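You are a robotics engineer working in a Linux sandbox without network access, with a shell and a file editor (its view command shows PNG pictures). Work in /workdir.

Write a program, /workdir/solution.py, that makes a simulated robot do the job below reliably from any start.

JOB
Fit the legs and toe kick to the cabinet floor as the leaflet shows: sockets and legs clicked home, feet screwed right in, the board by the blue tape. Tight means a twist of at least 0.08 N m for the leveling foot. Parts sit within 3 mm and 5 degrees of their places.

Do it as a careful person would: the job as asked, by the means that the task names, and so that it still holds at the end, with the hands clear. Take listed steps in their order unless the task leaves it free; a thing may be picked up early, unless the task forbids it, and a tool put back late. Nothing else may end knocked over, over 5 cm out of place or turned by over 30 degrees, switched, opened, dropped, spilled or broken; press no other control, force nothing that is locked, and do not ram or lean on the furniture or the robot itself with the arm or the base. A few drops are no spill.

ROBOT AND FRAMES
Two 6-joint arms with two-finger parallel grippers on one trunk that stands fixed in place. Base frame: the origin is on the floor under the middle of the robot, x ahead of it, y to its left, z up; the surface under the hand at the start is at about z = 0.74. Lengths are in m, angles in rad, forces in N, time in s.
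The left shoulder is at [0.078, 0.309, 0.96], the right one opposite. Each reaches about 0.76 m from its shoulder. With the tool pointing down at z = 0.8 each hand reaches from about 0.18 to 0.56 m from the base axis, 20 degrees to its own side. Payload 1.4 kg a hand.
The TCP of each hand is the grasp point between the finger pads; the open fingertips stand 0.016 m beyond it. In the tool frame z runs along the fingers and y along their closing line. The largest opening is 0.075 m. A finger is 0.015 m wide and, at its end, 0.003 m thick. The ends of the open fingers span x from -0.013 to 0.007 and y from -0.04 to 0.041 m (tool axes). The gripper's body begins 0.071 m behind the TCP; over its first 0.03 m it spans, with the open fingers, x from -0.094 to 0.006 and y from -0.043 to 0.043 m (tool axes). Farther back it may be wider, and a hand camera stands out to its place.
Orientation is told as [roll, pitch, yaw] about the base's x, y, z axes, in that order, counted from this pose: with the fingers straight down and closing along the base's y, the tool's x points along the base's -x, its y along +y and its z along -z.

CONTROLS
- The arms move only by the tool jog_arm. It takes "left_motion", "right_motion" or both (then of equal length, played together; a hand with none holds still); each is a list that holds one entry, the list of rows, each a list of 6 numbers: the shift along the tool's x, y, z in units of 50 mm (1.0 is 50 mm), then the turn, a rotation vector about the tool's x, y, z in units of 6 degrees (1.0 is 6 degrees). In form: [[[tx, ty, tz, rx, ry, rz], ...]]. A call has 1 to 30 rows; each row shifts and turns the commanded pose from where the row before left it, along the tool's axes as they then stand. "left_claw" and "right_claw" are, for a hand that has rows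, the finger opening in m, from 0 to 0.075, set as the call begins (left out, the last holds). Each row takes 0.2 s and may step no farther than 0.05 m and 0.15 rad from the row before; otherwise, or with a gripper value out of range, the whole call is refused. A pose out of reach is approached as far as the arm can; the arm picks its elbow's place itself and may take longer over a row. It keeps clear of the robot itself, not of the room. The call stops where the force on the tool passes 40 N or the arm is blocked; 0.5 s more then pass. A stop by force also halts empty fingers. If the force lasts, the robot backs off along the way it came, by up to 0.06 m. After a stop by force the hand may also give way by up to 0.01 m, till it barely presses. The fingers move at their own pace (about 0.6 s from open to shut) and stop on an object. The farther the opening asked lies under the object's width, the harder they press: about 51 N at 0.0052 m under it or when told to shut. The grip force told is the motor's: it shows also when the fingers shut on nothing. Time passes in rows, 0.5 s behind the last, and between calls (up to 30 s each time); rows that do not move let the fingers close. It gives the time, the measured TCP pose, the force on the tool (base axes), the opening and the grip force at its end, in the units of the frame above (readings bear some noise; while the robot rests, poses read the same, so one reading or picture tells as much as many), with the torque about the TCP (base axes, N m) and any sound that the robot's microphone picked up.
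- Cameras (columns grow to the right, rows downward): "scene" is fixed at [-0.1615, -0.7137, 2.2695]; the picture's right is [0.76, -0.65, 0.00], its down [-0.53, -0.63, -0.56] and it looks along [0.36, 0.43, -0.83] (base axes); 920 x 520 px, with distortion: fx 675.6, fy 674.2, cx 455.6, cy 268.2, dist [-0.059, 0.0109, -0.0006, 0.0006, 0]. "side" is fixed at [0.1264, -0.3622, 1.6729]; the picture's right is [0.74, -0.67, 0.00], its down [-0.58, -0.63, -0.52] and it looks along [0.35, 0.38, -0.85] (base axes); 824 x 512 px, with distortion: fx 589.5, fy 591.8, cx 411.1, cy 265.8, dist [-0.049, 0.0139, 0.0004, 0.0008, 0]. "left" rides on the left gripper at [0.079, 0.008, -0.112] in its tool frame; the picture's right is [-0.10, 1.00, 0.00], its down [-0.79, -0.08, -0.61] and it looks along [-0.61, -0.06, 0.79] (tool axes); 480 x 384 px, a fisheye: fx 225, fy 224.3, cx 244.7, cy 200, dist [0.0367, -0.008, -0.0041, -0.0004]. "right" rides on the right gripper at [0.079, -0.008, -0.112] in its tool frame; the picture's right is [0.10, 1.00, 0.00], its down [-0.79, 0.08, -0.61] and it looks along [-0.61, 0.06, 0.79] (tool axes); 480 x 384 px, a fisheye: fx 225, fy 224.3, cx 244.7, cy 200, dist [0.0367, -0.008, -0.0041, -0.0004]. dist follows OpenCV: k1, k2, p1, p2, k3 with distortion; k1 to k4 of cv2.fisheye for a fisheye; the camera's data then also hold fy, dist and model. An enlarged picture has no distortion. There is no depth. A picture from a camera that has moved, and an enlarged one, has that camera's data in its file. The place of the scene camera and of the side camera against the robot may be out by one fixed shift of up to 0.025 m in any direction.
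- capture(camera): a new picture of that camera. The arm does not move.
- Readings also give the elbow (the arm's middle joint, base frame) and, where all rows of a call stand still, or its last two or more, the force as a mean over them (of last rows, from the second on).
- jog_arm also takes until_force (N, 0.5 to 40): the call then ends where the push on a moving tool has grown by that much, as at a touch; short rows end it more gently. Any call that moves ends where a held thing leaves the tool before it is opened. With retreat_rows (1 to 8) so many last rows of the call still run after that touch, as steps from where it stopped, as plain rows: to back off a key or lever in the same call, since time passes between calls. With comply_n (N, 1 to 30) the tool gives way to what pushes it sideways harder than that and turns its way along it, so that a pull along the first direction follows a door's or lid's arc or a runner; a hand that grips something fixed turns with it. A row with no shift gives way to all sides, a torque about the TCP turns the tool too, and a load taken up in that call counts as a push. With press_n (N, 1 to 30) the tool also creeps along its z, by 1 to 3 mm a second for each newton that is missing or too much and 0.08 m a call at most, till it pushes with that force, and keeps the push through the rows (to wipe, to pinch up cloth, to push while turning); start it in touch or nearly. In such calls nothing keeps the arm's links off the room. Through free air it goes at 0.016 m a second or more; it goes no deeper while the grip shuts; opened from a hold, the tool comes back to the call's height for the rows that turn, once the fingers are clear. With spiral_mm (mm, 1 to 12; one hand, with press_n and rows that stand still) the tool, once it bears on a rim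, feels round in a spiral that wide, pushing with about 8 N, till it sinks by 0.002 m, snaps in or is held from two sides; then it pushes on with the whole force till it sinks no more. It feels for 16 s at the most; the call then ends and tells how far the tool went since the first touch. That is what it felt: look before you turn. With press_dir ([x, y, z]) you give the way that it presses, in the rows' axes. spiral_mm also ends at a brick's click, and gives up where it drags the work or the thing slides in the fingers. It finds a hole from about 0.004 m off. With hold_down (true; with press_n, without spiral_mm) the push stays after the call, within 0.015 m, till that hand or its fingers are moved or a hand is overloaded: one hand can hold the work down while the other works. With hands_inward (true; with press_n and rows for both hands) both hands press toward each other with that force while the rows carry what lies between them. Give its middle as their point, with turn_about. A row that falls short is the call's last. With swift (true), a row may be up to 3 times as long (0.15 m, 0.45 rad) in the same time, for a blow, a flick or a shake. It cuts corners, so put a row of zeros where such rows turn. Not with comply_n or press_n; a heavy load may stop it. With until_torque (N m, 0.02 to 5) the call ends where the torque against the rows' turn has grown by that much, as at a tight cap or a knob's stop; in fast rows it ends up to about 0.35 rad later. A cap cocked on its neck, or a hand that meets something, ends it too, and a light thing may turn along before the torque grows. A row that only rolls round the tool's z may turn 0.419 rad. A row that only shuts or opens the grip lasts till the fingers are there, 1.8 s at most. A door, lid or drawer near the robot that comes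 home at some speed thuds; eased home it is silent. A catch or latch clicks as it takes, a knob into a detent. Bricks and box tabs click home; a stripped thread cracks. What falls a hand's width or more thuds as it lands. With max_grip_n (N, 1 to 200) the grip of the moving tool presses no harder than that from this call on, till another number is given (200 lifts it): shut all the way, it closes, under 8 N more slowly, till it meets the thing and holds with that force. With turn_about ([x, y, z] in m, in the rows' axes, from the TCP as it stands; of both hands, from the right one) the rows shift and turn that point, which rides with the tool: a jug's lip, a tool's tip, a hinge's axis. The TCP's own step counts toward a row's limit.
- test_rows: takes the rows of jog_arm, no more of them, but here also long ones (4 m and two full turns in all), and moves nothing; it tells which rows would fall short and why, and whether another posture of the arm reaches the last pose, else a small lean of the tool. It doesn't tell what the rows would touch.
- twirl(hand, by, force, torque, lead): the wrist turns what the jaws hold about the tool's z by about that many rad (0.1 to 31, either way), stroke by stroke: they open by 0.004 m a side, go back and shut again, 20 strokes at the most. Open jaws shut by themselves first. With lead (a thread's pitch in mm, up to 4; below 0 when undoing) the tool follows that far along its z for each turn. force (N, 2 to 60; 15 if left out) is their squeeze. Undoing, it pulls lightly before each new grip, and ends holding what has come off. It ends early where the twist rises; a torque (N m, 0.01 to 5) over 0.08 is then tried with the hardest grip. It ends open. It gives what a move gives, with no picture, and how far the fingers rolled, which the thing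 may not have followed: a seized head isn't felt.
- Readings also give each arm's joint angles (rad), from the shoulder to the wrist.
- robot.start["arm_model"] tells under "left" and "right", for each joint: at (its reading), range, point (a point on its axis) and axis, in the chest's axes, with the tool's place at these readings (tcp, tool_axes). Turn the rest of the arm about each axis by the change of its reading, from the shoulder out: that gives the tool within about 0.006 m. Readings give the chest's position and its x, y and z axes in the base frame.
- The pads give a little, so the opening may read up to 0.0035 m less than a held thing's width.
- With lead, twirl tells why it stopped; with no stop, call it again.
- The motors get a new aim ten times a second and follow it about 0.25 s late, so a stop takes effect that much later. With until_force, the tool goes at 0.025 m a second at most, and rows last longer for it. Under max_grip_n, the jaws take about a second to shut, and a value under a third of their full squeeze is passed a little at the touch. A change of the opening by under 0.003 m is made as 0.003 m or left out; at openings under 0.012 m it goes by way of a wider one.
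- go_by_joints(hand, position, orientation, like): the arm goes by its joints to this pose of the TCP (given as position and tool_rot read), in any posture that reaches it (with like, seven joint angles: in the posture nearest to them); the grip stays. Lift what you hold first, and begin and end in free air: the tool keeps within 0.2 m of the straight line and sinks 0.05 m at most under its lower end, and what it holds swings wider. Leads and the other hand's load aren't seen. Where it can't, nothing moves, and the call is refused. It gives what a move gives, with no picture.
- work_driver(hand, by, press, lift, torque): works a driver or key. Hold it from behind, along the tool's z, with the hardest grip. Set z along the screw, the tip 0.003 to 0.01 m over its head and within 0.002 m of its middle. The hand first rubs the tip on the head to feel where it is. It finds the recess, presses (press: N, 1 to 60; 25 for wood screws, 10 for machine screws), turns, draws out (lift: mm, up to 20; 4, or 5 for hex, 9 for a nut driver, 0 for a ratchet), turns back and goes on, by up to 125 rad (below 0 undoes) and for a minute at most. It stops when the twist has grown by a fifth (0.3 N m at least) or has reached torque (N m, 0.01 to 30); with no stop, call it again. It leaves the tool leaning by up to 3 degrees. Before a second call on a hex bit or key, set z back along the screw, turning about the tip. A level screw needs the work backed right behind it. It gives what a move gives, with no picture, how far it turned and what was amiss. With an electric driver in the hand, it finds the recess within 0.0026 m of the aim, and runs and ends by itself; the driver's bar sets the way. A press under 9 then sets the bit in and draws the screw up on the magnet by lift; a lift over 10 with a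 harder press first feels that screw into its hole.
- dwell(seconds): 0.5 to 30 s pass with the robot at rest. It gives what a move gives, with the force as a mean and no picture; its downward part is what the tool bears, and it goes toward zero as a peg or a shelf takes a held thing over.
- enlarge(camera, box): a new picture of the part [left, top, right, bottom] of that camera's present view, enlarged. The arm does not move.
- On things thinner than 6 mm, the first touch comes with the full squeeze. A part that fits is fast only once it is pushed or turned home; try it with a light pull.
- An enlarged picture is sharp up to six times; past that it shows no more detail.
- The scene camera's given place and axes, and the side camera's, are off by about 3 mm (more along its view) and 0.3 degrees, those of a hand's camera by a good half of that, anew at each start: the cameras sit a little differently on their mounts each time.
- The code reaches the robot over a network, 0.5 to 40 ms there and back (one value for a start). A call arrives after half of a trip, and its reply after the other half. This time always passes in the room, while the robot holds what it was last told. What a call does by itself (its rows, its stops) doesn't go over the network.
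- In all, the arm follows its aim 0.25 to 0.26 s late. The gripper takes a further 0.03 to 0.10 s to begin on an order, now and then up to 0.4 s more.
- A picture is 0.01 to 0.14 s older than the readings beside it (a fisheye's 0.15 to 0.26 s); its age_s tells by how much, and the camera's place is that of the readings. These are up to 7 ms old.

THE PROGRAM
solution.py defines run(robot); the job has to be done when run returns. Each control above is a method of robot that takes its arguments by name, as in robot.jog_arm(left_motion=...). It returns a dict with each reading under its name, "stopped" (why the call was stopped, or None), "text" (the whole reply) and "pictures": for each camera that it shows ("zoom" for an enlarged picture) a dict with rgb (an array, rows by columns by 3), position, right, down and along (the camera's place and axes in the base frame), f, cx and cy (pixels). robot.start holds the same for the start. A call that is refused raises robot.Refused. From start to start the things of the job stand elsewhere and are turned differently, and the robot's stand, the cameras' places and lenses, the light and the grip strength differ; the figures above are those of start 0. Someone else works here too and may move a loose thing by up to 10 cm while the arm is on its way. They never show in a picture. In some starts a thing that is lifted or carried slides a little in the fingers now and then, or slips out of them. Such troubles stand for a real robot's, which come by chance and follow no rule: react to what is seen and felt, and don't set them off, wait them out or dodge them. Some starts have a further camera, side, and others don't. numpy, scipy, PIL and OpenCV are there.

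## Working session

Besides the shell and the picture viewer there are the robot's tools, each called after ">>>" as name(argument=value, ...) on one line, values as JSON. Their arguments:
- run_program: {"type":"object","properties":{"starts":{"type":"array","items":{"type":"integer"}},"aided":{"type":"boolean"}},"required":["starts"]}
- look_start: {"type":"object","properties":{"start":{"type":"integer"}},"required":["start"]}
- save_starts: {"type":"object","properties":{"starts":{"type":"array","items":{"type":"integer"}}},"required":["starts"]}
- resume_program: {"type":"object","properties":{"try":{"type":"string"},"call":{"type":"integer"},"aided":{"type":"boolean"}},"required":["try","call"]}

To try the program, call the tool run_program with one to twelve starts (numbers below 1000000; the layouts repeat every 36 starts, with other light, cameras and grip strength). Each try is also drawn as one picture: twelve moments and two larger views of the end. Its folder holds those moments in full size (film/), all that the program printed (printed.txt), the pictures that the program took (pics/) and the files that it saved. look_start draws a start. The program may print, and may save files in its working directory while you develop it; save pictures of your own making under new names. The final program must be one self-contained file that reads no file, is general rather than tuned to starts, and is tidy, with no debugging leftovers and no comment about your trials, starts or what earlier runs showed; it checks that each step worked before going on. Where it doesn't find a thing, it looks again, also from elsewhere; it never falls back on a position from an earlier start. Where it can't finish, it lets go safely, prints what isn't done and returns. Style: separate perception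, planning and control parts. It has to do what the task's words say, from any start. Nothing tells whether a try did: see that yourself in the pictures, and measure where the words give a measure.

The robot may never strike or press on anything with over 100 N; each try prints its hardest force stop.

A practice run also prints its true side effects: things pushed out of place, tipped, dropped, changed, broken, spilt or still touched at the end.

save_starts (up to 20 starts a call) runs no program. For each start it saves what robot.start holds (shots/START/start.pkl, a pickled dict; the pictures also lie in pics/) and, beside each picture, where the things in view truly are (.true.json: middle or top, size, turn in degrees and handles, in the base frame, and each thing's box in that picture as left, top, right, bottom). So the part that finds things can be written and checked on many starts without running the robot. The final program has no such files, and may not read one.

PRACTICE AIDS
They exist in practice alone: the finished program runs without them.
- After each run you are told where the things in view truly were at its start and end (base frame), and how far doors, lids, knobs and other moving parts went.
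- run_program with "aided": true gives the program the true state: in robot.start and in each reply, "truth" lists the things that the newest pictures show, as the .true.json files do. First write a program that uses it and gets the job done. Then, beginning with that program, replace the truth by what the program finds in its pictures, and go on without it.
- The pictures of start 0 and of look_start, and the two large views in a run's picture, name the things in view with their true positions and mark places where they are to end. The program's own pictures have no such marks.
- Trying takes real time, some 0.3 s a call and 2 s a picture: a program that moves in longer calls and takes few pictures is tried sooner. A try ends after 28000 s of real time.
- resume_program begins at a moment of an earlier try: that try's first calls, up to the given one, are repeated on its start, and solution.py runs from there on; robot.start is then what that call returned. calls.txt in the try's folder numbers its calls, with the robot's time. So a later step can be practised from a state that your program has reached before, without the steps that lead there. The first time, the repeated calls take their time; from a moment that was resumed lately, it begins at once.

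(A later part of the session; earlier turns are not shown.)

```bash
cd /workdir && ls && wc src/*.py && cat src/a_base.py
```

```text
__pycache__
dev_1.py
dev_2.py
dev_head.py
dev_main.py
dev_r.py
dev_s.py
dev_survey.py
dev_t.py
dev_x.py
dev_y.py
devcam.py
devexp.py
devkin.py
devlib.py
dv.sh
e1.py
ed.py
lg.sh
lib_truth.py
log.txt
m0.txt
m1.txt
mk.sh
mock.py
pics
runs
shots
show_truth.py
sol.py
solution.py
src
src_bak1
src_bak2
src_bak3
start0
t1.py
t2.py
t3.py
t4.py
t5.py
t6.py
t7.py
t8.py
t9.py
u1.py
u2.py
u3.py
u4.py
u5.py
u6.py
u7.py
u8.py
u9.py
v
w0.py
w1.py
w2.py
w3.py
w4.py
w5.py
w6.py
x1.py
x2.py
x3.py
x4.py
x5.py
x6.py
y1.py
y2.py
z1.py
z2.py
z3.py
z4.py
   417   2754  20010 src/a_base.py
   401   2724  22657 src/b_see.py
   381   2859  22222 src/c_plan.py
   218   1296  11529 src/d_act.py
   336   2179  19907 src/e_job.py
   329   1922  17019 src/f_fit.py
    94    317   3820 src/g_job.py
  2176  14051 117164 total
"""Fit four sockets, two clips, four legs, four feet and the toe kick board to a cabinet floor.

The file has five parts: geometry and models, perception, planning, control, and the job itself.
Lengths are in metres and angles in radians; a pose is a 4 x 4 matrix in the base frame.
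"""
import itertools
from contextlib import contextmanager
from dataclasses import dataclass

import cv2
import numpy as np
from scipy.ndimage import gaussian_filter1d
from scipy.optimize import least_squares
from scipy.spatial.transform import Rotation

# ======================================================================================
# Geometry and models
# ======================================================================================

MM = 0.001
DEG = np.pi / 180
UP = np.array([0.0, 0.0, 1.0])
TABLE_Z = 0.74
PANEL_Z = 0.758


class Setback(Exception):
    """A step did not work out; it may be tried again."""


def unit(vectors):
    return vectors / (np.linalg.norm(vectors, axis=-1, keepdims=True) + 1e-12)


def wrap(angle):
    return (angle + np.pi) % (2 * np.pi) - np.pi


def shift(x=0.0, y=0.0, z=0.0):
    """Translation, or a stack of them."""
    offset = np.stack(np.broadcast_arrays(x, y, z), -1)
    poses = np.tile(np.eye(4), offset.shape[:-1] + (1, 1))
    poses[..., :3, 3] = offset
    return poses


def turn(axis, angle):
    """Rotation about the axis 'x', 'y' or 'z', or a stack of them."""
    i, j = {"x": (1, 2), "y": (2, 0), "z": (0, 1)}[axis]
    poses = np.tile(np.eye(4), np.shape(angle) + (1, 1))
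    poses[..., i, i] = poses[..., j, j] = np.cos(angle)
    poses[..., j, i] = np.sin(angle)
    poses[..., i, j] = -np.sin(angle)
    return poses


FINGERS_DOWN = turn("y", np.pi)
inverse = np.linalg.inv


def apply(pose, points):
    return points @ np.swapaxes(pose[..., :3, :3], -1, -2) + (pose[:3, 3] if pose.ndim == 2 else pose[..., None, :3, 3])


def place_of(pose):
    return pose[..., :3, 3]


def yaw_of(pose):
    return np.arctan2(pose[1, 0], pose[0, 0])


def rotation_vector(matrix):
    return Rotation.from_matrix(matrix[..., :3, :3]).as_rotvec()


def moved(pose, twist, pivot=None):
    """The pose turned by twist[3:] about the pivot (its own origin if none) and shifted by twist[:3]."""
    pivot = place_of(pose) if pivot is None else pivot
    motion = np.eye(4)
    motion[:3, :3] = Rotation.from_rotvec(twist[3:]).as_matrix()
    motion[:3, 3] = pivot + twist[:3] - motion[:3, :3] @ pivot
    return motion @ pose


def twist_between(start, end):
    """The twist for which moved(start, twist) is end."""
    return np.concatenate([place_of(end) - place_of(start), rotation_vector(end @ inverse(start))], -1)


def between(start, end, length, angle):
    """Evenly spaced poses after the start and up to the end, no farther apart than the length and the angle."""
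    twist = twist_between(start, end)
    count = 1 + int(max(np.linalg.norm(twist[:3]) / length, np.linalg.norm(twist[3:]) / angle))
    return [moved(start, twist * (k + 1) / count) for k in range(count)]


def turn_between(start, end):
    """The shortest rotation vector that takes one direction to another."""
    axis = np.cross(start, end)
    return unit(axis) * np.arctan2(np.linalg.norm(axis), start @ end)


def lean_of(pose, other=np.eye(4)):
    """The angle between the z axes of two poses."""
    return np.arccos(np.clip(pose[:3, 2] @ other[:3, 2], -1, 1))


def level(pose, height):
    """The upright pose with the same place and heading, at the given height."""
    return shift(pose[0, 3], pose[1, 3], height) @ turn("z", yaw_of(pose))


class Solid:
    """A box, or the upright cylinder that fits into it; given in millimetres."""

    def __init__(self, x, y, z, round_=False):
        low, high = np.array([x, y, z], float).T * MM
        self.middle, self.half, self.round = (low + high) / 2, (high - low) / 2, round_

    def distance(self, points):
        """Signed distance of points from the surface."""
        over = np.abs(points - self.middle)
        if self.round:
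            over = [np.hypot(over[..., 0], over[..., 1]) - self.half[0], over[..., 2] - self.half[2]]
        else:
            over = [over[..., i] - self.half[i] for i in range(3)]
        return np.sqrt(sum(np.maximum(o, 0) ** 2 for o in over)) + np.minimum(np.maximum.reduce(over), 0)

    def entry(self, eye, rays, shrink):
        """Multiple of each ray at which it enters the solid; infinite where it misses."""
        eye, half = eye - self.middle, self.half - shrink
        rays = np.where(np.abs(rays) < 1e-9, 1e-9, rays)
        near, far = (-np.sign(rays) * half - eye) / rays, (np.sign(rays) * half - eye) / rays
        if self.round:
            square, along = (rays[:, :2] ** 2).sum(1), rays[:, :2] @ eye[:2]
            root = along ** 2 - square * (eye[:2] @ eye[:2] - half[0] ** 2)
            reach = np.sign(root) * np.sqrt(np.abs(root))
            near[:, 0], far[:, 0] = (-along - reach) / square, (-along + reach) / square
        near, far = near.max(1), far.min(1)
        return np.where((near < far) & (far > 0), near, np.inf)

    def corners(self):
        if self.round:
            ring = circle(self.half[0] / MM, 0, 24)[:, :3]
            return np.vstack([ring - self.half * UP, ring + self.half * UP]) + self.middle
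        return self.middle + self.half * np.array(list(itertools.product((-1, 1), repeat=3)))

    def edges(self, spacing):
        """Points along the sharp edges, each with its tangent."""
        if self.round:
            radius = self.half[0] / MM
            return np.vstack([circle(radius, (self.middle[2] + side * self.half[2]) / MM, int(6.3 * radius / spacing))
                              for side in (-1, 1)])
        return np.vstack([line(a / MM, b / MM, spacing) for a, b in itertools.combinations(self.corners(), 2)
                          if np.count_nonzero(a - b) == 1 and np.linalg.norm(a - b) > 8 * MM])


def cylinder(radius, bottom, top):
    return Solid((-radius, radius), (-radius, radius), (bottom, top), round_=True)


def circle(radius, height, count, middle=(0, 0)):
    """Rows of point and tangent, anticlockwise round a level circle given in millimetres."""
    angle = (np.arange(count) + 0.5) * 2 * np.pi / count
    cos, sin = np.cos(angle), np.sin(angle)
    points = np.c_[middle[0] + radius * cos, middle[1] + radius * sin, np.full(count, height)]
    return np.c_[points * MM, -sin, cos, np.zeros(count)]


def line(start, end, spacing):
    """Rows of point and tangent along a straight edge given in millimetres."""
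    start, span = np.array(start, float), np.subtract(end, start)
    count = max(2, int(np.linalg.norm(span) / spacing))
    points = start + (np.arange(count)[:, None] + 0.5) / count * span
    return np.c_[points * MM, np.tile(unit(span), (count, 1))]


def rectangle(x, y, spacing):
    corners = [(x[0], y[0], 0), (x[1], y[0], 0), (x[1], y[1], 0), (x[0], y[1], 0)]
    return np.vstack([line(corners[i - 1], corners[i], spacing) for i in range(4)])


def reverse(edges):
    return edges * [1, 1, 1, -1, -1, -1]


class Shape:
    """A kind of thing: its solids, the edges that a camera sees on it and how it may come to rest.

    tint weighs the logarithms of red, green and blue so that the thing stands out from what is
    round it. A flat shape is seen by its marks alone, which have the thing on their left.
    """

    def __init__(self, name, solids, tint=(0, 0, 0), marks=(), spacing=3.0, flat=False, tilts=(0,)):
        self.name, self.solids, self.flat = name, solids, flat
        self.tint, self.tilts, self.spacing = np.array(tint, np.float32), np.array(tilts) * DEG, spacing
        self.edges = np.vstack(list(marks) + ([] if flat else [solid.edges(spacing) for solid in solids]))
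        self.corners = np.vstack([solid.corners() for solid in solids])
        self.middle = (self.corners.min(0) + self.corners.max(0)) / 2
        self.radius = np.linalg.norm(self.corners - self.middle, axis=1).max()
        self.round = all(solid.round for solid in solids)
        if solids[0].round:
            self.middle = self.middle * UP

    def distance(self, points):
        return np.minimum.reduce([solid.distance(points) for solid in self.solids])

    def entry(self, eye, rays, shrink=0.0):
        return np.minimum.reduce([solid.entry(eye, rays, shrink) for solid in self.solids])

    def resting(self, spot, support, tilt=0.0, yaw=0.0):
        """The pose in which it rests on a level support, with its middle over the spot."""
        pose = turn("z", yaw) @ turn("y", tilt)
        return shift(*(spot[:2] - apply(pose, self.middle)[:2]), support - apply(pose, self.corners)[:, 2].min()) @ pose


# Holes in the panel's frame: x along its length, y toward the blue tape, z up from its top face.
HOLES = {"left tape-side": (-155, 78), "right tape-side": (155, 78), "left plain": (-155, -78), "right plain": (155, -78)}
CLIP_HOLES = [name for name, (_, y) in HOLES.items() if y > 0]
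DARK = (-0.4, -0.4, -0.4)

PANEL = Shape("cabinet floor", [Solid((-205, 205), (-135, 135), (-18, 0))], (0.6, 0, 1.4), flat=True, marks=[
    rectangle((-205, 205), (-135, 135), 5), reverse(rectangle((-100, 100), (75, 97), 5)),
    *[reverse(circle(7.2, 0, 14, hole)) for hole in HOLES.values()]])
SOCKET = Shape("socket", [cylinder(21, 18, 42.8), cylinder(27, 13.8, 18), cylinder(7, 0.7, 13.8)], DARK,
               [circle(16.4, 42.4, 30)], tilts=(0, 32, 103, 180))
LEG = Shape("leg", [cylinder(16, 0.8, 79.2)], DARK, [circle(11.3, 79.2, 24)], tilts=(0, 90))  # its upper end is the open one
LEG_FLIPPED = shift(0, 0, 80 * MM) @ turn("x", np.pi)
FOOT = Shape("foot", [cylinder(25.3, 25, 37.8), cylinder(10.9, 0.8, 25)], (-3, -1.5, 3), [circle(15.7, 38, 30)],
             tilts=(0, 60, 180))
CLIP = Shape("clip", [cylinder(25.5, 0, 18)] + [Solid((-12, 12), y, (0, top)) for y, top in [
    ((27.2, 48.5), 4), ((27.2, 31.2), 24), ((44.5, 48.5), 24), ((27.2, 28), 30.2), ((47.7, 48.5), 30.2)]],
    (4, -4, 0), [circle(21.5, 18, 40)], tilts=(0, 180))
CLIP_RING, CLIP_CHANNEL = Shape("ring", CLIP.solids[:1], CLIP.tint), Shape("channel", CLIP.solids[1:], CLIP.tint)
BOARD = Shape("board", [Solid((-205, 205), (-6, 6), (0, 88))], (1, -2.6, 0), spacing=6)
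LEAFLET = Shape("leaflet", [Solid((-215, 215), (-25, 305), (-110, 6))], (0.6, 0, 1.4), [rectangle((-210, 210), (0, 297), 6)], 6, flat=True)
LEAFLET_LEAN = shift(0, 0, 18 * MM) @ turn("x", 61 * DEG)
RACK = Shape("rack", [Solid((-19, 19), (-175, 175), (0, 15))], spacing=99)
ROBOT_BEAM = Shape("robot", [Solid((-100, 155), (-420, 420), (770, 865)), Solid((-100, 40), (-60, 60), (770, 1600))], spacing=999)

# Height of each part's origin over the panel when it is home, and how deep it goes into what takes it.
HOME_HEIGHT = {SOCKET: -13 * MM, CLIP: 5 * MM, LEG: 5 * MM, FOOT: 61 * MM, BOARD: 9 * MM}
DEPTH = {SOCKET: 13 * MM, CLIP: 25 * MM, LEG: 25 * MM, FOOT: 24 * MM, BOARD: 27 * MM}
PLACES = {SOCKET: list(HOLES), CLIP: CLIP_HOLES, LEG: list(HOLES), FOOT: list(HOLES), BOARD: [None]}  # in the leaflet's order
RECEIVER = {CLIP: SOCKET, LEG: SOCKET, FOOT: LEG}
TIPS = {BOARD: np.array([(-0.155, 0, 0), (0.155, 0, 0)])}  # the points that go in first, where that is not the origin
RACK_SPAN = 536 * MM  # between the two strips in which sockets and feet are laid out
CHANNEL = 37.8 * MM  # from the middle of a clip's ring to the middle of its channel
CLIP_LEAD = 3 * DEG  # a clip is set this far anticlockwise of its home, since tightening the foot takes it along
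THREAD_LENGTH, THREAD_PITCH = 9 * MM, 3 * MM
FOOT_WIDTH, FOOT_GRIP = 50.5 * MM, 31.5 * MM  # of the rim by which a foot is turned, and its height on the foot


@dataclass(eq=False)
class Thing:
    shape: Shape
    pose: np.ndarray
    ends_known: bool = True  # false for a leg that may lie the other way round

    @property
    def middle(self):
        return apply(self.pose, self.shape.middle)


class World:
    """What the robot believes to be where."""

    def __init__(self):
        self.panel = None
        self.loose = []
        self.fitted = {}  # (shape, hole) -> Thing; the board has no hole
        self.last_seen = None  # where a part that has gone astray was last seen
        self.turned = dict.fromkeys(HOLES, 0.0)  # how far each foot has been turned
        self.tight = set()  # the holes whose feet are tight
        self.fixtures = [Thing(ROBOT_BEAM, np.eye(4))]
        self.ground = TABLE_Z + 0.09  # the hands stay over this height until the table has been looked over

    def things(self, without=()):
        every = self.fixtures + self.loose + list(self.fitted.values()) + ([self.panel] if self.panel else [])
        return [thing for thing in every if thing not in without]

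    @contextmanager
    def hands_over(self, height):
        """Keep the hands that far over the table, on which things may stand unknown."""
        ground, self.ground = self.ground, max(self.ground, TABLE_Z + height)
        try:
            yield
        finally:
            self.ground = ground

    def lose(self, thing):
        """Strike a thing off, to be looked for again."""
        self.loose = [other for other in self.loose if other is not thing]
        self.last_seen = thing.middle

    def at_hand(self, shape):
        return [thing for thing in self.loose if thing.shape is shape]

    def missing(self, shape):
        """How many parts of a shape are not accounted for."""
        return len(PLACES[shape]) - sum(thing.shape is shape for thing in self.things())

    def home(self, shape, hole):
        """The pose in which a part is to end."""
        x, y = np.array(HOLES[hole]) * MM if hole else (0.0, HOLES[CLIP_HOLES[0]][1] * MM + CHANNEL)
        return self.panel.pose @ shift(x, y, HOME_HEIGHT[shape])

    def move_panel(self, pose):
        for thing in self.fitted.values():
            thing.pose = pose @ inverse(self.panel.pose) @ thing.pose
        self.panel.pose = pose

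    def support(self, spot):
        """Height of the surface under a spot."""
        local = apply(inverse(level(self.panel.pose, PANEL_Z)), np.r_[spot[:2], PANEL_Z])
        return PANEL_Z if PANEL.distance(local) < 1e-6 else TABLE_Z


# The hand in its tool frame, in millimetres: a finger's outline as x, z and thickness, and the body.
FINGER = np.array([(-6, 16, 3), (7, 16, 3), (7, -10, 8), (-28, -10, 8), (-50, -35, 19), (7, -50, 26), (-70, -47, 26),
                   (-95, -55, 26), (-95, -72, 26), (7, -72, 26)]) * MM
HAND_BODY = Solid((-95, 9), (-50, 50), (-125, -66))
FINGER_BALLS = np.array([(-4.5, 14.5, 1.5), (5.5, 14.5, 1.5), (4.5, 5, 2.5), (-12, 5, 2.5), (3.5, -7, 3.5), (-21, -7, 3.5),
                         (1, -20, 6), (-14, -20, 6), (-29, -20, 6), (-3, -36, 10), (-21, -36, 10), (-38, -36, 10),
                         (-5, -55, 12), (-27, -55, 12), (-50, -55, 12), (-70, -58, 11), (-87, -62, 8)]) * MM
BODY_BALLS = np.array([(x, y, -78, 14) for x in (-6, -31, -56, -81) for y in (-31, 0, 31)] + [
    (-44, 0, -110, 34), (-44, 0, -140, 34), (-44, 0, -170, 42), (-84, 0, -101, 16), (10, 0, -126, 12), (35, 0, -126, 12),
    (60, 0, -126, 12), (88, 4, -123, 16), (88, -4, -123, 16)]) * MM
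HAND = Shape("hand", [HAND_BODY, Solid((-40, 9), (-18, 18), (-66, 16)), Solid((-85, 105), (-30, 30), (-170, -100))], spacing=99)
LINK = Shape("link", [Solid((-42, 42), (-42, 42), (-42, 42))], spacing=99)
WIDEST = 0.075


def hand_balls(opening):
    """Rows of x, y, z and radius that fill out the hand."""
    x, z, radius = FINGER_BALLS.T
    return np.vstack([np.c_[x, side * (opening / 2 + radius), z, radius] for side in (-1, 1)] + [BODY_BALLS])


class Linkage:
    """An arm's geometry, and how its true joints and camera differ from those that are read."""

    SHOULDER_Z, SHOULDER_OUT, UPPER, LOWER, BEND, WRIST = 0.96, 0.02, 0.264, 0.25224, 0.24017, 0.0741
    TOOL = np.array([0.0439, 0.0, 0.1663])
    LOW = np.array([-2.583, -1.536, BEND + 0.12, -1.536, 0.035, -2.059])
    HIGH = np.array([3.019, 2.059, 3.054, 1.536, 3.107, 2.059])
    # Expected size of the errors: joint zeros, sag of two joints, the base's place, the camera's mount.
    ERROR_SIZE = np.r_[np.array([1, 1, 1, 3.5, 3.5, 3.5, 0.6, 0.6]) * DEG, [3 * MM] * 3, [1.7 * MM] * 3, [0.17 * DEG] * 3]

    def __init__(self, side):
        self.sense = {"left": -1, "right": 1}[side]
        self.base = np.array([0.06, -0.3 * self.sense, self.SHOULDER_Z])
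        self.errors = np.zeros(len(self.ERROR_SIZE))

    def joint_places(self, joints):
        """Elbow, wrist, and the joint that carries the hand."""
        yaw, upper, elbow, wrist = np.moveaxis(joints, -1, 0)[:4]
        slope = np.stack([upper, upper + elbow - self.BEND, upper + elbow + wrist], -1)
        lengths = np.array([self.UPPER, self.LOWER, self.WRIST])
        out, up = self.SHOULDER_OUT + np.cumsum(lengths * np.sin(slope), -1), np.cumsum(lengths * np.cos(slope), -1)
        yaw = self.sense * yaw[..., None]
        return self.base + np.stack([out * np.cos(yaw), out * np.sin(yaw), up], -1)

    def forward(self, joints):
        yaw, upper, elbow, wrist, swing, roll = np.moveaxis(joints, -1, 0)
        pose = (turn("z", self.sense * yaw) @ turn("y", upper + elbow + wrist - np.pi)
                @ turn("x", self.sense * (np.pi / 2 - swing)) @ turn("z", -self.sense * roll) @ FINGERS_DOWN)
        pose[..., :3, 3] = self.joint_places(joints)[..., 2, :] + pose[..., :3, :3] @ self.TOOL
        return pose

    def backward(self, pose):
        """Joint angles for a tool pose; past its reach the elbow's angle goes below its range."""
        centre = place_of(pose) - pose[..., :3, :3] @ self.TOOL - self.base
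        yaw = np.arctan2(centre[..., 1], centre[..., 0])
        local = turn("z", -yaw) @ pose @ FINGERS_DOWN
        slope = np.arctan2(local[..., 0, 2], local[..., 2, 2]) + np.pi
        out = np.hypot(centre[..., 0], centre[..., 1]) - self.SHOULDER_OUT - self.WRIST * np.sin(slope)
        up = centre[..., 2] - self.WRIST * np.cos(slope)
        cosine = (out ** 2 + up ** 2 - self.UPPER ** 2 - self.LOWER ** 2) / (2 * self.UPPER * self.LOWER)
        bend = np.arccos(np.clip(cosine, -1, 1)) - np.maximum(cosine - 1, 0)
        upper = np.arctan2(out, up) - np.arctan2(self.LOWER * np.sin(bend), self.UPPER + self.LOWER * np.cos(bend))
        swing = np.pi / 2 + self.sense * np.arcsin(np.clip(local[..., 1, 2], -1, 1))
        roll = -self.sense * np.arctan2(local[..., 1, 0], local[..., 1, 1])
        return np.stack([self.sense * yaw, upper, bend + self.BEND, slope - upper - bend - self.BEND, swing, roll], -1)

    def jacobian(self, joints):
        """Columns of the tool's twist for a unit turn of each joint."""
        return twist_between(self.forward(joints), self.forward(joints + 1e-5 * np.eye(6))).T / 1e-5

    def torques(self, joints, push, point):
        """The joints' torques with which the hand pushes so at a point of its tool frame."""
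        places = place_of(self.true_pose(joints + 1e-5 * np.eye(7, 6)) @ shift(*point))
        return (places[:6] - places[6]) @ push / 1e-5

    def joint_error(self, joints):
        error = np.zeros(joints.shape) + self.errors[:6]
        forearm = np.sin(joints[..., 1] + joints[..., 2] - self.BEND)
        error[..., 1] += self.errors[6] * (np.sin(joints[..., 1]) + 0.6 * forearm)
        error[..., 2] += self.errors[7] * forearm
        return error

    def true_pose(self, joints):
        """Where the tool is when the joints read so."""
        return shift(*self.errors[8:11]) @ self.forward(joints + self.joint_error(joints))

    def read_joints(self, pose):
        """What the joints read when the tool is truly there."""
        joints = self.backward(shift(*-self.errors[8:11]) @ pose)
        return joints - self.joint_error(joints)

    def camera_pose(self, joints, mount):
        return self.true_pose(joints) @ moved(mount, self.errors[11:])

    def slack(self, joints):
        """How far the nearest joint is from the end of its range."""
        return np.minimum(joints - self.LOW, self.HIGH - joints).min(-1)
```

```bash
cd /workdir && cat src/b_see.py
```

```text
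# ======================================================================================
# Perception
# ======================================================================================


def picture_pose(picture):
    """The pose of a picture's camera, as the robot reads it."""
    pose = shift(*picture["position"])
    pose[:3, :3] = Rotation.from_matrix(np.c_[picture["right"], picture["down"], picture["along"]]).as_matrix()
    return pose


class View:
    """A picture from a hand camera; mount is the camera's pose in the tool frame."""

    def __init__(self, picture, linkage, mount, opening):
        self.linkage, self.mount = linkage, mount
        self.joints = linkage.backward(picture_pose(picture) @ inverse(mount))
        self.rgb = np.asarray(picture["rgb"], np.float32)
        self.log = np.log(self.rgb + 10)
        self.focal = np.array([picture["f"], picture.get("fy") or picture["f"]])
        self.centre = np.array([picture["cx"], picture["cy"]])
        self.fisheye = picture["dist"] if picture.get("model") == "fisheye" else None
        self.size = np.array(self.rgb.shape[1::-1])
        self.update_pose()
        self.open = self._open_pixels(opening)

    def update_pose(self):
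        self.pose = self.linkage.camera_pose(self.joints, self.mount)
        self.eye = place_of(self.pose)

    def _bent(self, angle):
        return angle * np.polyval([*self.fisheye[::-1], 1.0], angle ** 2)

    def pixels_of(self, local):
        if self.fisheye is None:
            return self.centre + self.focal * local[..., :2] / np.maximum(local[..., 2:], 1e-3)
        off_axis = np.hypot(local[..., 0], local[..., 1]) + 1e-12
        angle = np.minimum(np.arctan2(off_axis, local[..., 2]), 1.5)
        return self.centre + self.focal * local[..., :2] * (self._bent(angle) / off_axis)[..., None]

    def project(self, points):
        return self.pixels_of((points - self.eye) @ self.pose[:3, :3])

    def on_plane(self, pixels, height):
        """Where the rays of these pixels meet a level plane."""
        flat = (np.asarray(pixels, float) - self.centre) / self.focal
        if self.fisheye is not None:
            angles = np.linspace(0, 1.5, 150)
            flat = unit(flat) * np.tan(np.interp(np.linalg.norm(flat, axis=-1, keepdims=True), self._bent(angles), angles))
        rays = np.concatenate([flat, np.ones_like(flat[..., :1])], -1) @ self.pose[:3, :3].T
        return self.eye + rays * (height - self.eye[2]) / np.minimum(rays[..., 2:], -1e-3)

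    def scale(self, point):
        """Pixels per metre at a point."""
        return self.focal[0] / np.linalg.norm(point - self.eye)

    def fill(self, mask, pixels, value):
        hull = cv2.convexHull(np.clip(pixels, -4000, 4000).round().astype(np.int32))
        cv2.fillConvexPoly(mask, hull, value)

    def _open_pixels(self, opening):
        """Mask of the pixels that show neither the robot's hand nor the rim of the lens."""
        mask = np.zeros(self.rgb.shape[:2], np.uint8)
        mask[3:-3, 3:-3] = 1
        if self.fisheye is not None:
            mask &= cv2.circle(np.zeros_like(mask), tuple(int(c) for c in self.centre), int(1.1 * self.focal[0]), 1, -1)
        bodies = [HAND_BODY.corners()]
        for side, outline in itertools.product((-1, 1), (FINGER[:4], FINGER[2:6], FINGER[4:])):
            x, z, thickness = outline.T
            bodies.append(np.vstack([np.c_[x, side * (opening / 2 + out), z] for out in (0 * x, thickness)]))
        for corners in bodies:
            padded = (corners[:, None] + 2.5 * MM * np.vstack([np.eye(3), -np.eye(3)])).reshape(-1, 3)
            spans = (corners[:, None] + corners[None]).reshape(-1, 3) / 2
            self.fill(mask, self.pixels_of(apply(inverse(self.mount), np.vstack([padded, spans]))), 0)
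        return mask.astype(np.float32)

    def shows(self, points, others=(), tint=None):
        """Which points are in the picture, not hidden by the hand or the others, and not seen against that tint."""
        seen = sample(self.open, self.project(points)) > 0.5
        rays = points - self.eye
        for thing in others:
            if np.linalg.norm(np.cross(unit(rays), thing.middle - self.eye), axis=1).min(initial=1) < 1.1 * thing.shape.radius:
                entry = thing.shape.entry(apply(inverse(thing.pose), self.eye), rays @ thing.pose[:3, :3], -1 * MM)
                seen &= entry > (9.0 if np.array_equal(thing.shape.tint, tint) else 0.985)
        return seen

    def cover(self, mask, thing, value):
        for solid in thing.shape.solids:
            self.fill(mask, self.project(apply(thing.pose, solid.corners())), value)


def sample(image, pixels):
    """Image values at an array of pixel places; zero outside the image."""
    grid = pixels.reshape(-1, pixels.shape[-2] if pixels.ndim > 1 else 1, 2).astype(np.float32)
    if grid.size == 0:
        return np.zeros(pixels.shape[:-1] + image.shape[2:])
    return cv2.remap(image, grid, None, cv2.INTER_LINEAR).reshape(pixels.shape[:-1] + image.shape[2:])


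class Outline:
    """The edges of a shape that a view should show, and how they move in it when the shape moves."""

    def __init__(self, view, shape, pose, others=()):
        eye = apply(inverse(pose), view.eye)
        edges = np.vstack([shape.edges] + [self._flanks(solid, eye, shape.spacing) for solid in shape.solids if solid.round])
        rays = edges[:, :3] - eye
        seen = np.ones(len(edges), bool) if shape.flat else shape.entry(eye, rays, 0.3 * MM) > 1
        seen &= np.linalg.norm(np.cross(edges[:, 3:], unit(rays)), axis=1) > 0.2
        self.expected = np.count_nonzero(seen)
        seen &= view.shows(apply(pose, edges[:, :3]), others, shape.tint)
        edges, rays = edges[seen], rays[seen]
        across = np.cross(edges[:, 3:], UP) if shape.flat else unit(np.cross(edges[:, 3:], rays))
        if shape.flat:
            self.border = np.ones(len(edges), bool)
        else:
            ahead, behind = (np.isfinite(shape.entry(eye, rays + side * 1.2 * MM * across)) for side in (1, -1))
            self.border = ahead != behind
            across[ahead & ~behind] *= -1
        self.view, self.shape = view, shape
        self.points, self.tangents, self.across = edges[:, :3], edges[:, 3:], across
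        self.move_to(pose)

    @staticmethod
    def _flanks(solid, eye, spacing):
        """The two lines along which the sight grazes a cylinder."""
        radius, (bottom, top) = solid.half[0] / MM, (solid.middle[2] + np.array([-1, 1]) * solid.half[2]) / MM
        spread = np.arccos(min(1.0, solid.half[0] / (np.hypot(*eye[:2]) + 1e-9)))
        feet = [radius * np.array([np.cos(a), np.sin(a)]) for a in np.arctan2(eye[1], eye[0]) + np.array([-spread, spread])]
        return np.vstack([line((*foot, bottom), (*foot, top), spacing) for foot in feet])[:None if spread > 0.2 else 0]

    def move_to(self, pose):
        """Project the edges anew; flow tells how their pixels follow a twist about the shape's middle."""
        points, rotation = apply(pose, self.points), pose[:3, :3]
        self.pixels = self.view.project(points)
        slope = np.stack([self.view.project(points + 1e-5 * axis) - self.pixels for axis in np.eye(3)], -1) / 1e-5
        tangents = unit(np.einsum("nij,nj->ni", slope, self.tangents @ rotation.T))
        self.normals = tangents[:, ::-1] * [1, -1]
        self.normals *= np.sign(np.einsum("ni,nij,nj->n", self.normals, slope, self.across @ rotation.T))[:, None]
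        levers = points - apply(pose, self.shape.middle)
        self.flow = np.concatenate([slope, np.cross(levers[:, None], slope)], -1)
        self.normal_flow = np.einsum("ni,nij->nj", self.normals, self.flow)


@dataclass
class Sighting:
    pose: np.ndarray
    covariance: np.ndarray
    match: float  # share of the edges in view, or of the border alone, that the picture bears out
    detail: float  # that share of all those edges
    in_view: float  # share of the edges that nothing hides

    def good(self, match=0.55, in_view=0.25):
        return self.match >= match and self.in_view >= in_view


def doubt(millimetres, degrees, frame=np.eye(4)):
    """Covariance of a twist from its standard deviations along and about a frame's axes."""
    axes = np.kron(np.eye(2), frame[:3, :3])
    sizes = np.r_[np.broadcast_to(millimetres, 3) * MM, np.broadcast_to(degrees, 3) * DEG]
    return axes @ np.diag(sizes ** 2) @ axes.T


def search(view, shape, pose, covariance, others=(), rounds=7, count=500):
    """Coarse pose: draw poses round the guess and close in on those whose border has the most contrast."""
    outline = Outline(view, shape, pose, others)
    if np.count_nonzero(outline.border) < 10:
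        return pose, 0.0
    random = np.random.default_rng(0)
    tinted = view.log @ shape.tint
    scale = view.scale(apply(pose, shape.middle))
    information, spread, total, best = inverse(covariance), 2.0 * covariance, np.zeros(6), 0.0
    for _ in range(rounds):
        used = np.flatnonzero(outline.border)
        used = used[::1 + len(used) // 160]
        twists = random.standard_normal((count, 6)) @ np.linalg.cholesky(spread).T
        twists[0] = 0
        reach = np.clip(0.7 * np.sqrt(np.mean((twists @ outline.normal_flow[used].T) ** 2)), 1.5, max(2.0, 1.6 * shape.spacing * MM * scale * (3 if shape.flat else 1)))
        image = cv2.blur(tinted, (2 * int(0.7 * reach) + 1,) * 2)
        pixels = outline.pixels[used] + (twists @ outline.flow[used].reshape(-1, 6).T).reshape(count, -1, 2)
        inner, outer = pixels - reach * outline.normals[used], pixels + reach * outline.normals[used]
        contrast = np.tanh(1.3 * (sample(image, inner) - sample(image, outer)))
        scores = (contrast * sample(view.open, inner) * sample(view.open, outer)).mean(1)
        order = np.argsort(0.004 * np.einsum("ni,ij,nj->n", twists + total, information, twists + total) - scores)
        elite = twists[order[:count // 16]]
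        step, best = elite[:len(elite) // 3].mean(0), scores[order[0]]
        spread = 1.3 * (elite - step).T @ (elite - step) / len(elite) + 0.04 * spread
        pose, total = moved(pose, step, apply(pose, shape.middle)), total + step
        outline.move_to(pose)
    return pose, float(best)


def find_edges(view, outline, reach):
    """Offset along each normal to the best edge within reach, and how clear that edge is."""
    steps = np.arange(-reach - 3, reach + 3.01, 0.5)
    colours = sample(view.rgb, outline.pixels[:, None] + steps[:, None] * outline.normals[:, None]) + 10
    light = colours ** 1.6
    slope = np.linalg.norm(gaussian_filter1d(light, 1.6, axis=1, order=1), axis=2)
    change = gaussian_filter1d(np.log(colours), 1.6, axis=1, order=1) * 5
    contrast = np.where(outline.border[:, None], -change @ outline.shape.tint, 1.2 * np.linalg.norm(change, axis=2))
    peaks = np.zeros(slope.shape, bool)
    peaks[:, 1:-1] = (slope[:, 1:-1] >= slope[:, :-2]) & (slope[:, 1:-1] > slope[:, 2:])
    merit = peaks * (np.abs(steps) <= reach) * np.clip(contrast, 0, 0.8) * (1 - 0.5 * (steps / reach) ** 2)
    rows, best = np.arange(len(merit)), np.clip(merit.argmax(1), 1, len(steps) - 2)
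    before, at, after = (slope[rows, best + k] for k in (-1, 0, 1))
    offsets = steps[best] + 0.25 * np.clip((before - after) / np.minimum(before - 2 * at + after, -1e-6), -1, 1)
    return offsets, np.clip((merit[rows, best] - 0.08) / 0.2, 0, 1)


def refine(view, shape, pose, guess, covariance, others=()):
    """Exact pose: fit the shape's edges to those of the picture, starting near them."""
    information = inverse(covariance)
    grain = max(0.6, 0.35 * MM * view.scale(apply(pose, shape.middle)))
    centred = shift(*shape.middle)
    for width in (4.0, 2.5, 1.6, 1.0, 1.0):
        outline = Outline(view, shape, pose, others)
        if np.count_nonzero(outline.border) < 10:
            return Sighting(guess, covariance, 0.0, 0.0, 0.0)
        offsets, clear = find_edges(view, outline, round(2 * width * grain) + 1)
        trust = 1 / (1 + clear.sum() / (40 if shape.flat else 12)) / grain ** 2  # neighbouring points err alike
        flow, strayed, twist = outline.normal_flow, twist_between(guess @ centred, pose @ centred), np.zeros(6)
        for _ in range(4):
            misses = offsets - flow @ twist
            weights = trust * clear * np.where(outline.border, 1, 0.6) / (1 + (misses / (width * grain)) ** 2) ** 2
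            normal = flow.T @ (flow * weights[:, None]) + information
            twist = np.linalg.solve(normal, flow.T @ (weights * offsets) - information @ strayed)
        pose = moved(pose, twist, apply(pose, shape.middle))
    hits = (np.abs(offsets - flow @ twist) < 1.6 * grain) & (clear > 0.4)
    return Sighting(pose, inverse(normal), max(hits[outline.border].mean(), hits.mean()), hits.mean(), len(hits) / outline.expected)


def locate(view, shape, guess, covariance, others=()):
    """Where a thing is that should be near the guess."""
    starts = [search(view, shape, guess, covariance, others)[0], guess]
    sightings = [refine(view, shape, starts[0], guess, covariance, others)]
    if sightings[0].match < 0.85:
        starts[0] = search(view, shape, guess, 2 * covariance, others, rounds=9, count=1200)[0]
        sightings += [refine(view, shape, start, guess, covariance, others) for start in starts]
    return max(sightings, key=lambda sighting: (sighting.match + sighting.detail) * min(sighting.in_view, 0.5) ** 0.3)


def carried(lever):
    """The matrix that takes a twist about one point to the same twist about a point that lies the lever away."""
    matrix = np.eye(6)
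    matrix[:3, 3:] = np.cross(np.eye(3), lever).T
    return matrix


def pivot_doubt(lever, millimetres, degrees):
    """Covariance of a thing's twist when it may shift, and turn about a pivot from which it lies the lever away."""
    return carried(lever) @ doubt(millimetres, degrees) @ carried(lever).T


def camera_doubt(view, point, millimetres, degrees):
    """Covariance of a thing's seeming twist about a point, when the camera's own pose is in doubt."""
    return pivot_doubt(point - view.eye, millimetres, degrees)


def from_above(view, image, xs, ys, height):
    """The image laid out on a level grid, and the mask of the cells that the view shows."""
    pixels = view.project(np.stack(np.broadcast_arrays(xs[None], ys[:, None], height), -1))
    return sample(image, pixels), sample(view.open, pixels)


def guess_panel(view, count=4):
    """The likeliest poses of a bright oblong with a blue strip on it."""
    cell = 6 * MM
    xs, ys = np.arange(-0.05, 0.95, cell), np.arange(-0.6, 0.8, cell)
    log, shown = from_above(view, view.log, xs, ys, PANEL_Z)
    bright, blue = log[..., 2], log[..., 2] - log[..., 0]
    bright = np.tanh(3 * (bright - np.percentile(bright[shown > 0], 95) + 0.4)) * shown
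    blue = np.tanh(3 * np.maximum(blue - np.median(blue[bright > 0.5]) - 0.2, 0)) * shown
    grid = np.stack(np.meshgrid(*[np.arange(-48, 49) * cell] * 2, [0.0]), -1)[:, :, 0]
    found = []
    for yaw in np.arange(0, 360, 4) * DEG:
        x, y, _ = np.moveaxis(apply(turn("z", -yaw), grid), -1, 0) / MM
        outside = np.maximum(np.abs(x) - 205, np.abs(y) - 135)
        strip = (np.abs(x) < 100) & (np.abs(y - 86) < 16)
        inner, outer = (outside < 0) & (outside > -36), (outside > 0) & (outside < 36)
        score = (cv2.filter2D(bright.astype(np.float32), -1, (inner / inner.sum() - outer / outer.sum()).astype(np.float32))
                 + cv2.filter2D(blue.astype(np.float32), -1, (strip / strip.sum()).astype(np.float32)))
        row, column = np.unravel_index(score.argmax(), score.shape)
        found.append((score.max(), shift(xs[column], ys[row], PANEL_Z) @ turn("z", yaw)))
    return [pose for _, pose in sorted(found, key=lambda item: -item[0])[:3 * count:3]]


def blobs(view, shape, middle, span, known):
    """Places within span of the middle where something of a shape's colour stands out, the clearest first."""
    cell, height = 4 * MM, TABLE_Z + 22 * MM
    xs, ys = (np.arange(centre - span, centre + span, cell) for centre in middle[:2])
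    unknown = np.ones(view.open.shape, np.uint8)
    for thing in known:
        view.cover(unknown, thing, 0)
    tinted, shown = from_above(view, view.log @ shape.tint, xs, ys, height)
    weight = shown * from_above(view, cv2.erode(unknown, np.ones((5, 5))).astype(np.float32), xs, ys, height)[0]

    def mean(size):
        return cv2.GaussianBlur(tinted * weight, (0, 0), size / cell) / (cv2.GaussianBlur(weight, (0, 0), size / cell) + 0.05)

    response = (mean(13 * MM) - mean(45 * MM)) * cv2.GaussianBlur(weight, (0, 0), 8 * MM / cell)
    rows, columns = np.nonzero((response > 0.2) & (response == cv2.dilate(response, np.ones((9, 9)))))
    order = np.argsort(-response[rows, columns])
    return [np.array([xs[column], ys[row], height]) for row, column in zip(rows[order], columns[order])]


def identify(view, shapes, spot, support, others):
    """Which of the shapes rests near the spot, and how; None if none of them does."""
    found = []
    for shape in shapes:
        for tilt in shape.tilts:
            count = 1 if shape.round and abs(np.sin(tilt)) < 0.1 else 8
            unsure = camera_doubt(view, spot, 3, 0.6) + doubt((12, 12, 1), (1.5, 1.5, 18))
            guesses = [shape.resting(spot, support, tilt, k * (1 if shape is LEG else 2) * np.pi / count) for k in range(count)]
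            trials = [(*search(view, shape, guess, unsure, others, count=300 + 600 // count), guess) for guess in guesses]
            for pose, score, guess in sorted(trials, key=lambda trial: -trial[1])[:2]:
                if score > 0.35:
                    guess = moved(guess, twist_between(guess, pose) * [1, 1, 0, 0, 0, 1])
                    sighting = refine(view, shape, pose, guess, camera_doubt(view, spot, 3, 0.6) + doubt((6, 6, 1), (2, 2, 10)), others)
                    if sighting.good(0.55, 0.55) and has_colour(view, shape, sighting.pose, others):
                        likely = 0.15 * (tilt == 0) - 0.1 * (tilt > 3)
                        found.append((sighting.match + 0.5 * sighting.detail + likely, Thing(shape, sighting.pose, shape is not LEG)))
    return max(found, key=lambda item: item[0])[1] if found else None


def has_colour(view, shape, pose, others):
    """Whether the inside of a shape's outline has that shape's colour."""
    outline = Outline(view, shape, pose, others)
    pixels, across = outline.pixels[outline.border], outline.normals[outline.border] * 2 * MM * view.scale(place_of(pose))
    inner, outer = sample(view.log, pixels - across), sample(view.log, pixels + across)
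    darker = np.median((outer - inner).mean(1))
    return np.median((inner - outer) @ shape.tint) > 0.35 and (shape is not FOOT or darker < 0.65)


def tell_ends(view, leg, others):
    """Settle which way round a leg is, if the view shows whether one of its ends is open."""
    upper = apply(inverse(leg.pose), view.eye)[2] > 40 * MM
    end = (leg.pose if upper else leg.pose @ LEG_FLIPPED) @ shift(0, 0, 80 * MM)
    bore = apply(end, np.vstack([circle(radius, 0, 12)[:, :3] for radius in (3, 6, 8.5)]))
    rim = apply(end, circle(13.3, 0, 24)[:, :3])
    if unit(view.eye - place_of(end)) @ end[:3, 2] > 0.25 and view.shows(np.vstack([bore, rim]), others).mean() > 0.9:
        grey = view.log.mean(2)
        depth = np.median(sample(grey, view.project(rim))) - np.percentile(sample(grey, view.project(bore)), 30)
        if depth > 0.3 or abs(depth) < 0.12:
            leg.pose = leg.pose if upper == (depth > 0.3) else leg.pose @ LEG_FLIPPED
            leg.ends_known = True


def find_channel(view, home, others):
    """The pose of a fitted clip that may be turned any way from its home; None if its channel is hidden."""
    others, trials = [*others, Thing(CLIP_RING, home)], []
    for guess in home @ turn("z", np.arange(0, 360, 20) * DEG):
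        unsure = pivot_doubt(guess[:3, :3] @ CLIP_CHANNEL.middle, 1.0, (0.3, 0.3, 8))
        pose, score = search(view, CLIP_CHANNEL, guess, unsure, others, rounds=5, count=160)
        trials.append(((score - 0.3) * np.count_nonzero(Outline(view, CLIP_CHANNEL, pose, others).border), pose, unsure))
    _, pose, unsure = max(trials, key=lambda trial: trial[0])
    sighting = refine(view, CLIP_CHANNEL, pose, pose, unsure, others)
    return home @ turn("z", yaw_of(inverse(home) @ sighting.pose)) if sighting.good(0.45, 0.3) else None


def calibrate(panel_pose, looks):
    """Fit the arms' errors and the panel's pose to (view, sighting of the panel) pairs; returns that pose."""
    linkages = list(dict.fromkeys(view.linkage for view, _ in looks))
    seen = []
    for view, sighting in looks:
        lever = carried(place_of(sighting.pose) - place_of(view.linkage.true_pose(view.joints)))
        play = lever @ view.linkage.jacobian(view.joints) * 0.15 * DEG
        weight = inverse(np.linalg.cholesky(sighting.covariance + play @ play.T + doubt(0.5, 0.05)))
        seen.append((view, inverse(view.pose) @ sighting.pose, weight))

    def panel_at(values):
        return shift(values[0], values[1], 0) @ level(panel_pose, PANEL_Z) @ turn("z", values[2])

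    def misses(values):
        for linkage, errors in zip(linkages, values[3:].reshape(len(linkages), -1)):
            linkage.errors = errors * Linkage.ERROR_SIZE
        return np.concatenate([values[3:]] + [
            weight @ twist_between(panel_at(values), view.linkage.camera_pose(view.joints, view.mount) @ local)
            for view, local, weight in seen])

    start = np.concatenate([np.zeros(3)] + [linkage.errors / Linkage.ERROR_SIZE for linkage in linkages])
    best = least_squares(misses, start, loss="soft_l1", f_scale=2.0, x_scale="jac", max_nfev=25).x
    misses(best)
    for (view, sighting), (_, local, _) in zip(looks, seen):
        view.update_pose()
        sighting.pose = view.pose @ local
    return panel_at(best)


def find_rack(panel, sockets):
    """The pose of the strip in which the sockets stand: along the line that most of them are on, beside the panel."""
    spots = [apply(inverse(panel.pose), thing.middle)[:2] for thing in sockets if lean_of(thing.pose) < 0.1]
    best = 0, None
    for first, second in itertools.permutations([spot for spot in spots if abs(spot[0]) < 0.3], 2):
        along = unit(second - first)
        votes = sum(abs((spot - first) @ [along[1], -along[0]]) < 4 * MM for spot in spots)
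        if along[1] > np.cos(9 * DEG) and votes > best[0]:
            middle = first + along * (25 * MM - first[1])
            best = votes, level(panel.pose @ shift(*middle) @ turn("z", -np.arcsin(along[0])), TABLE_Z)
    return best[1]
```

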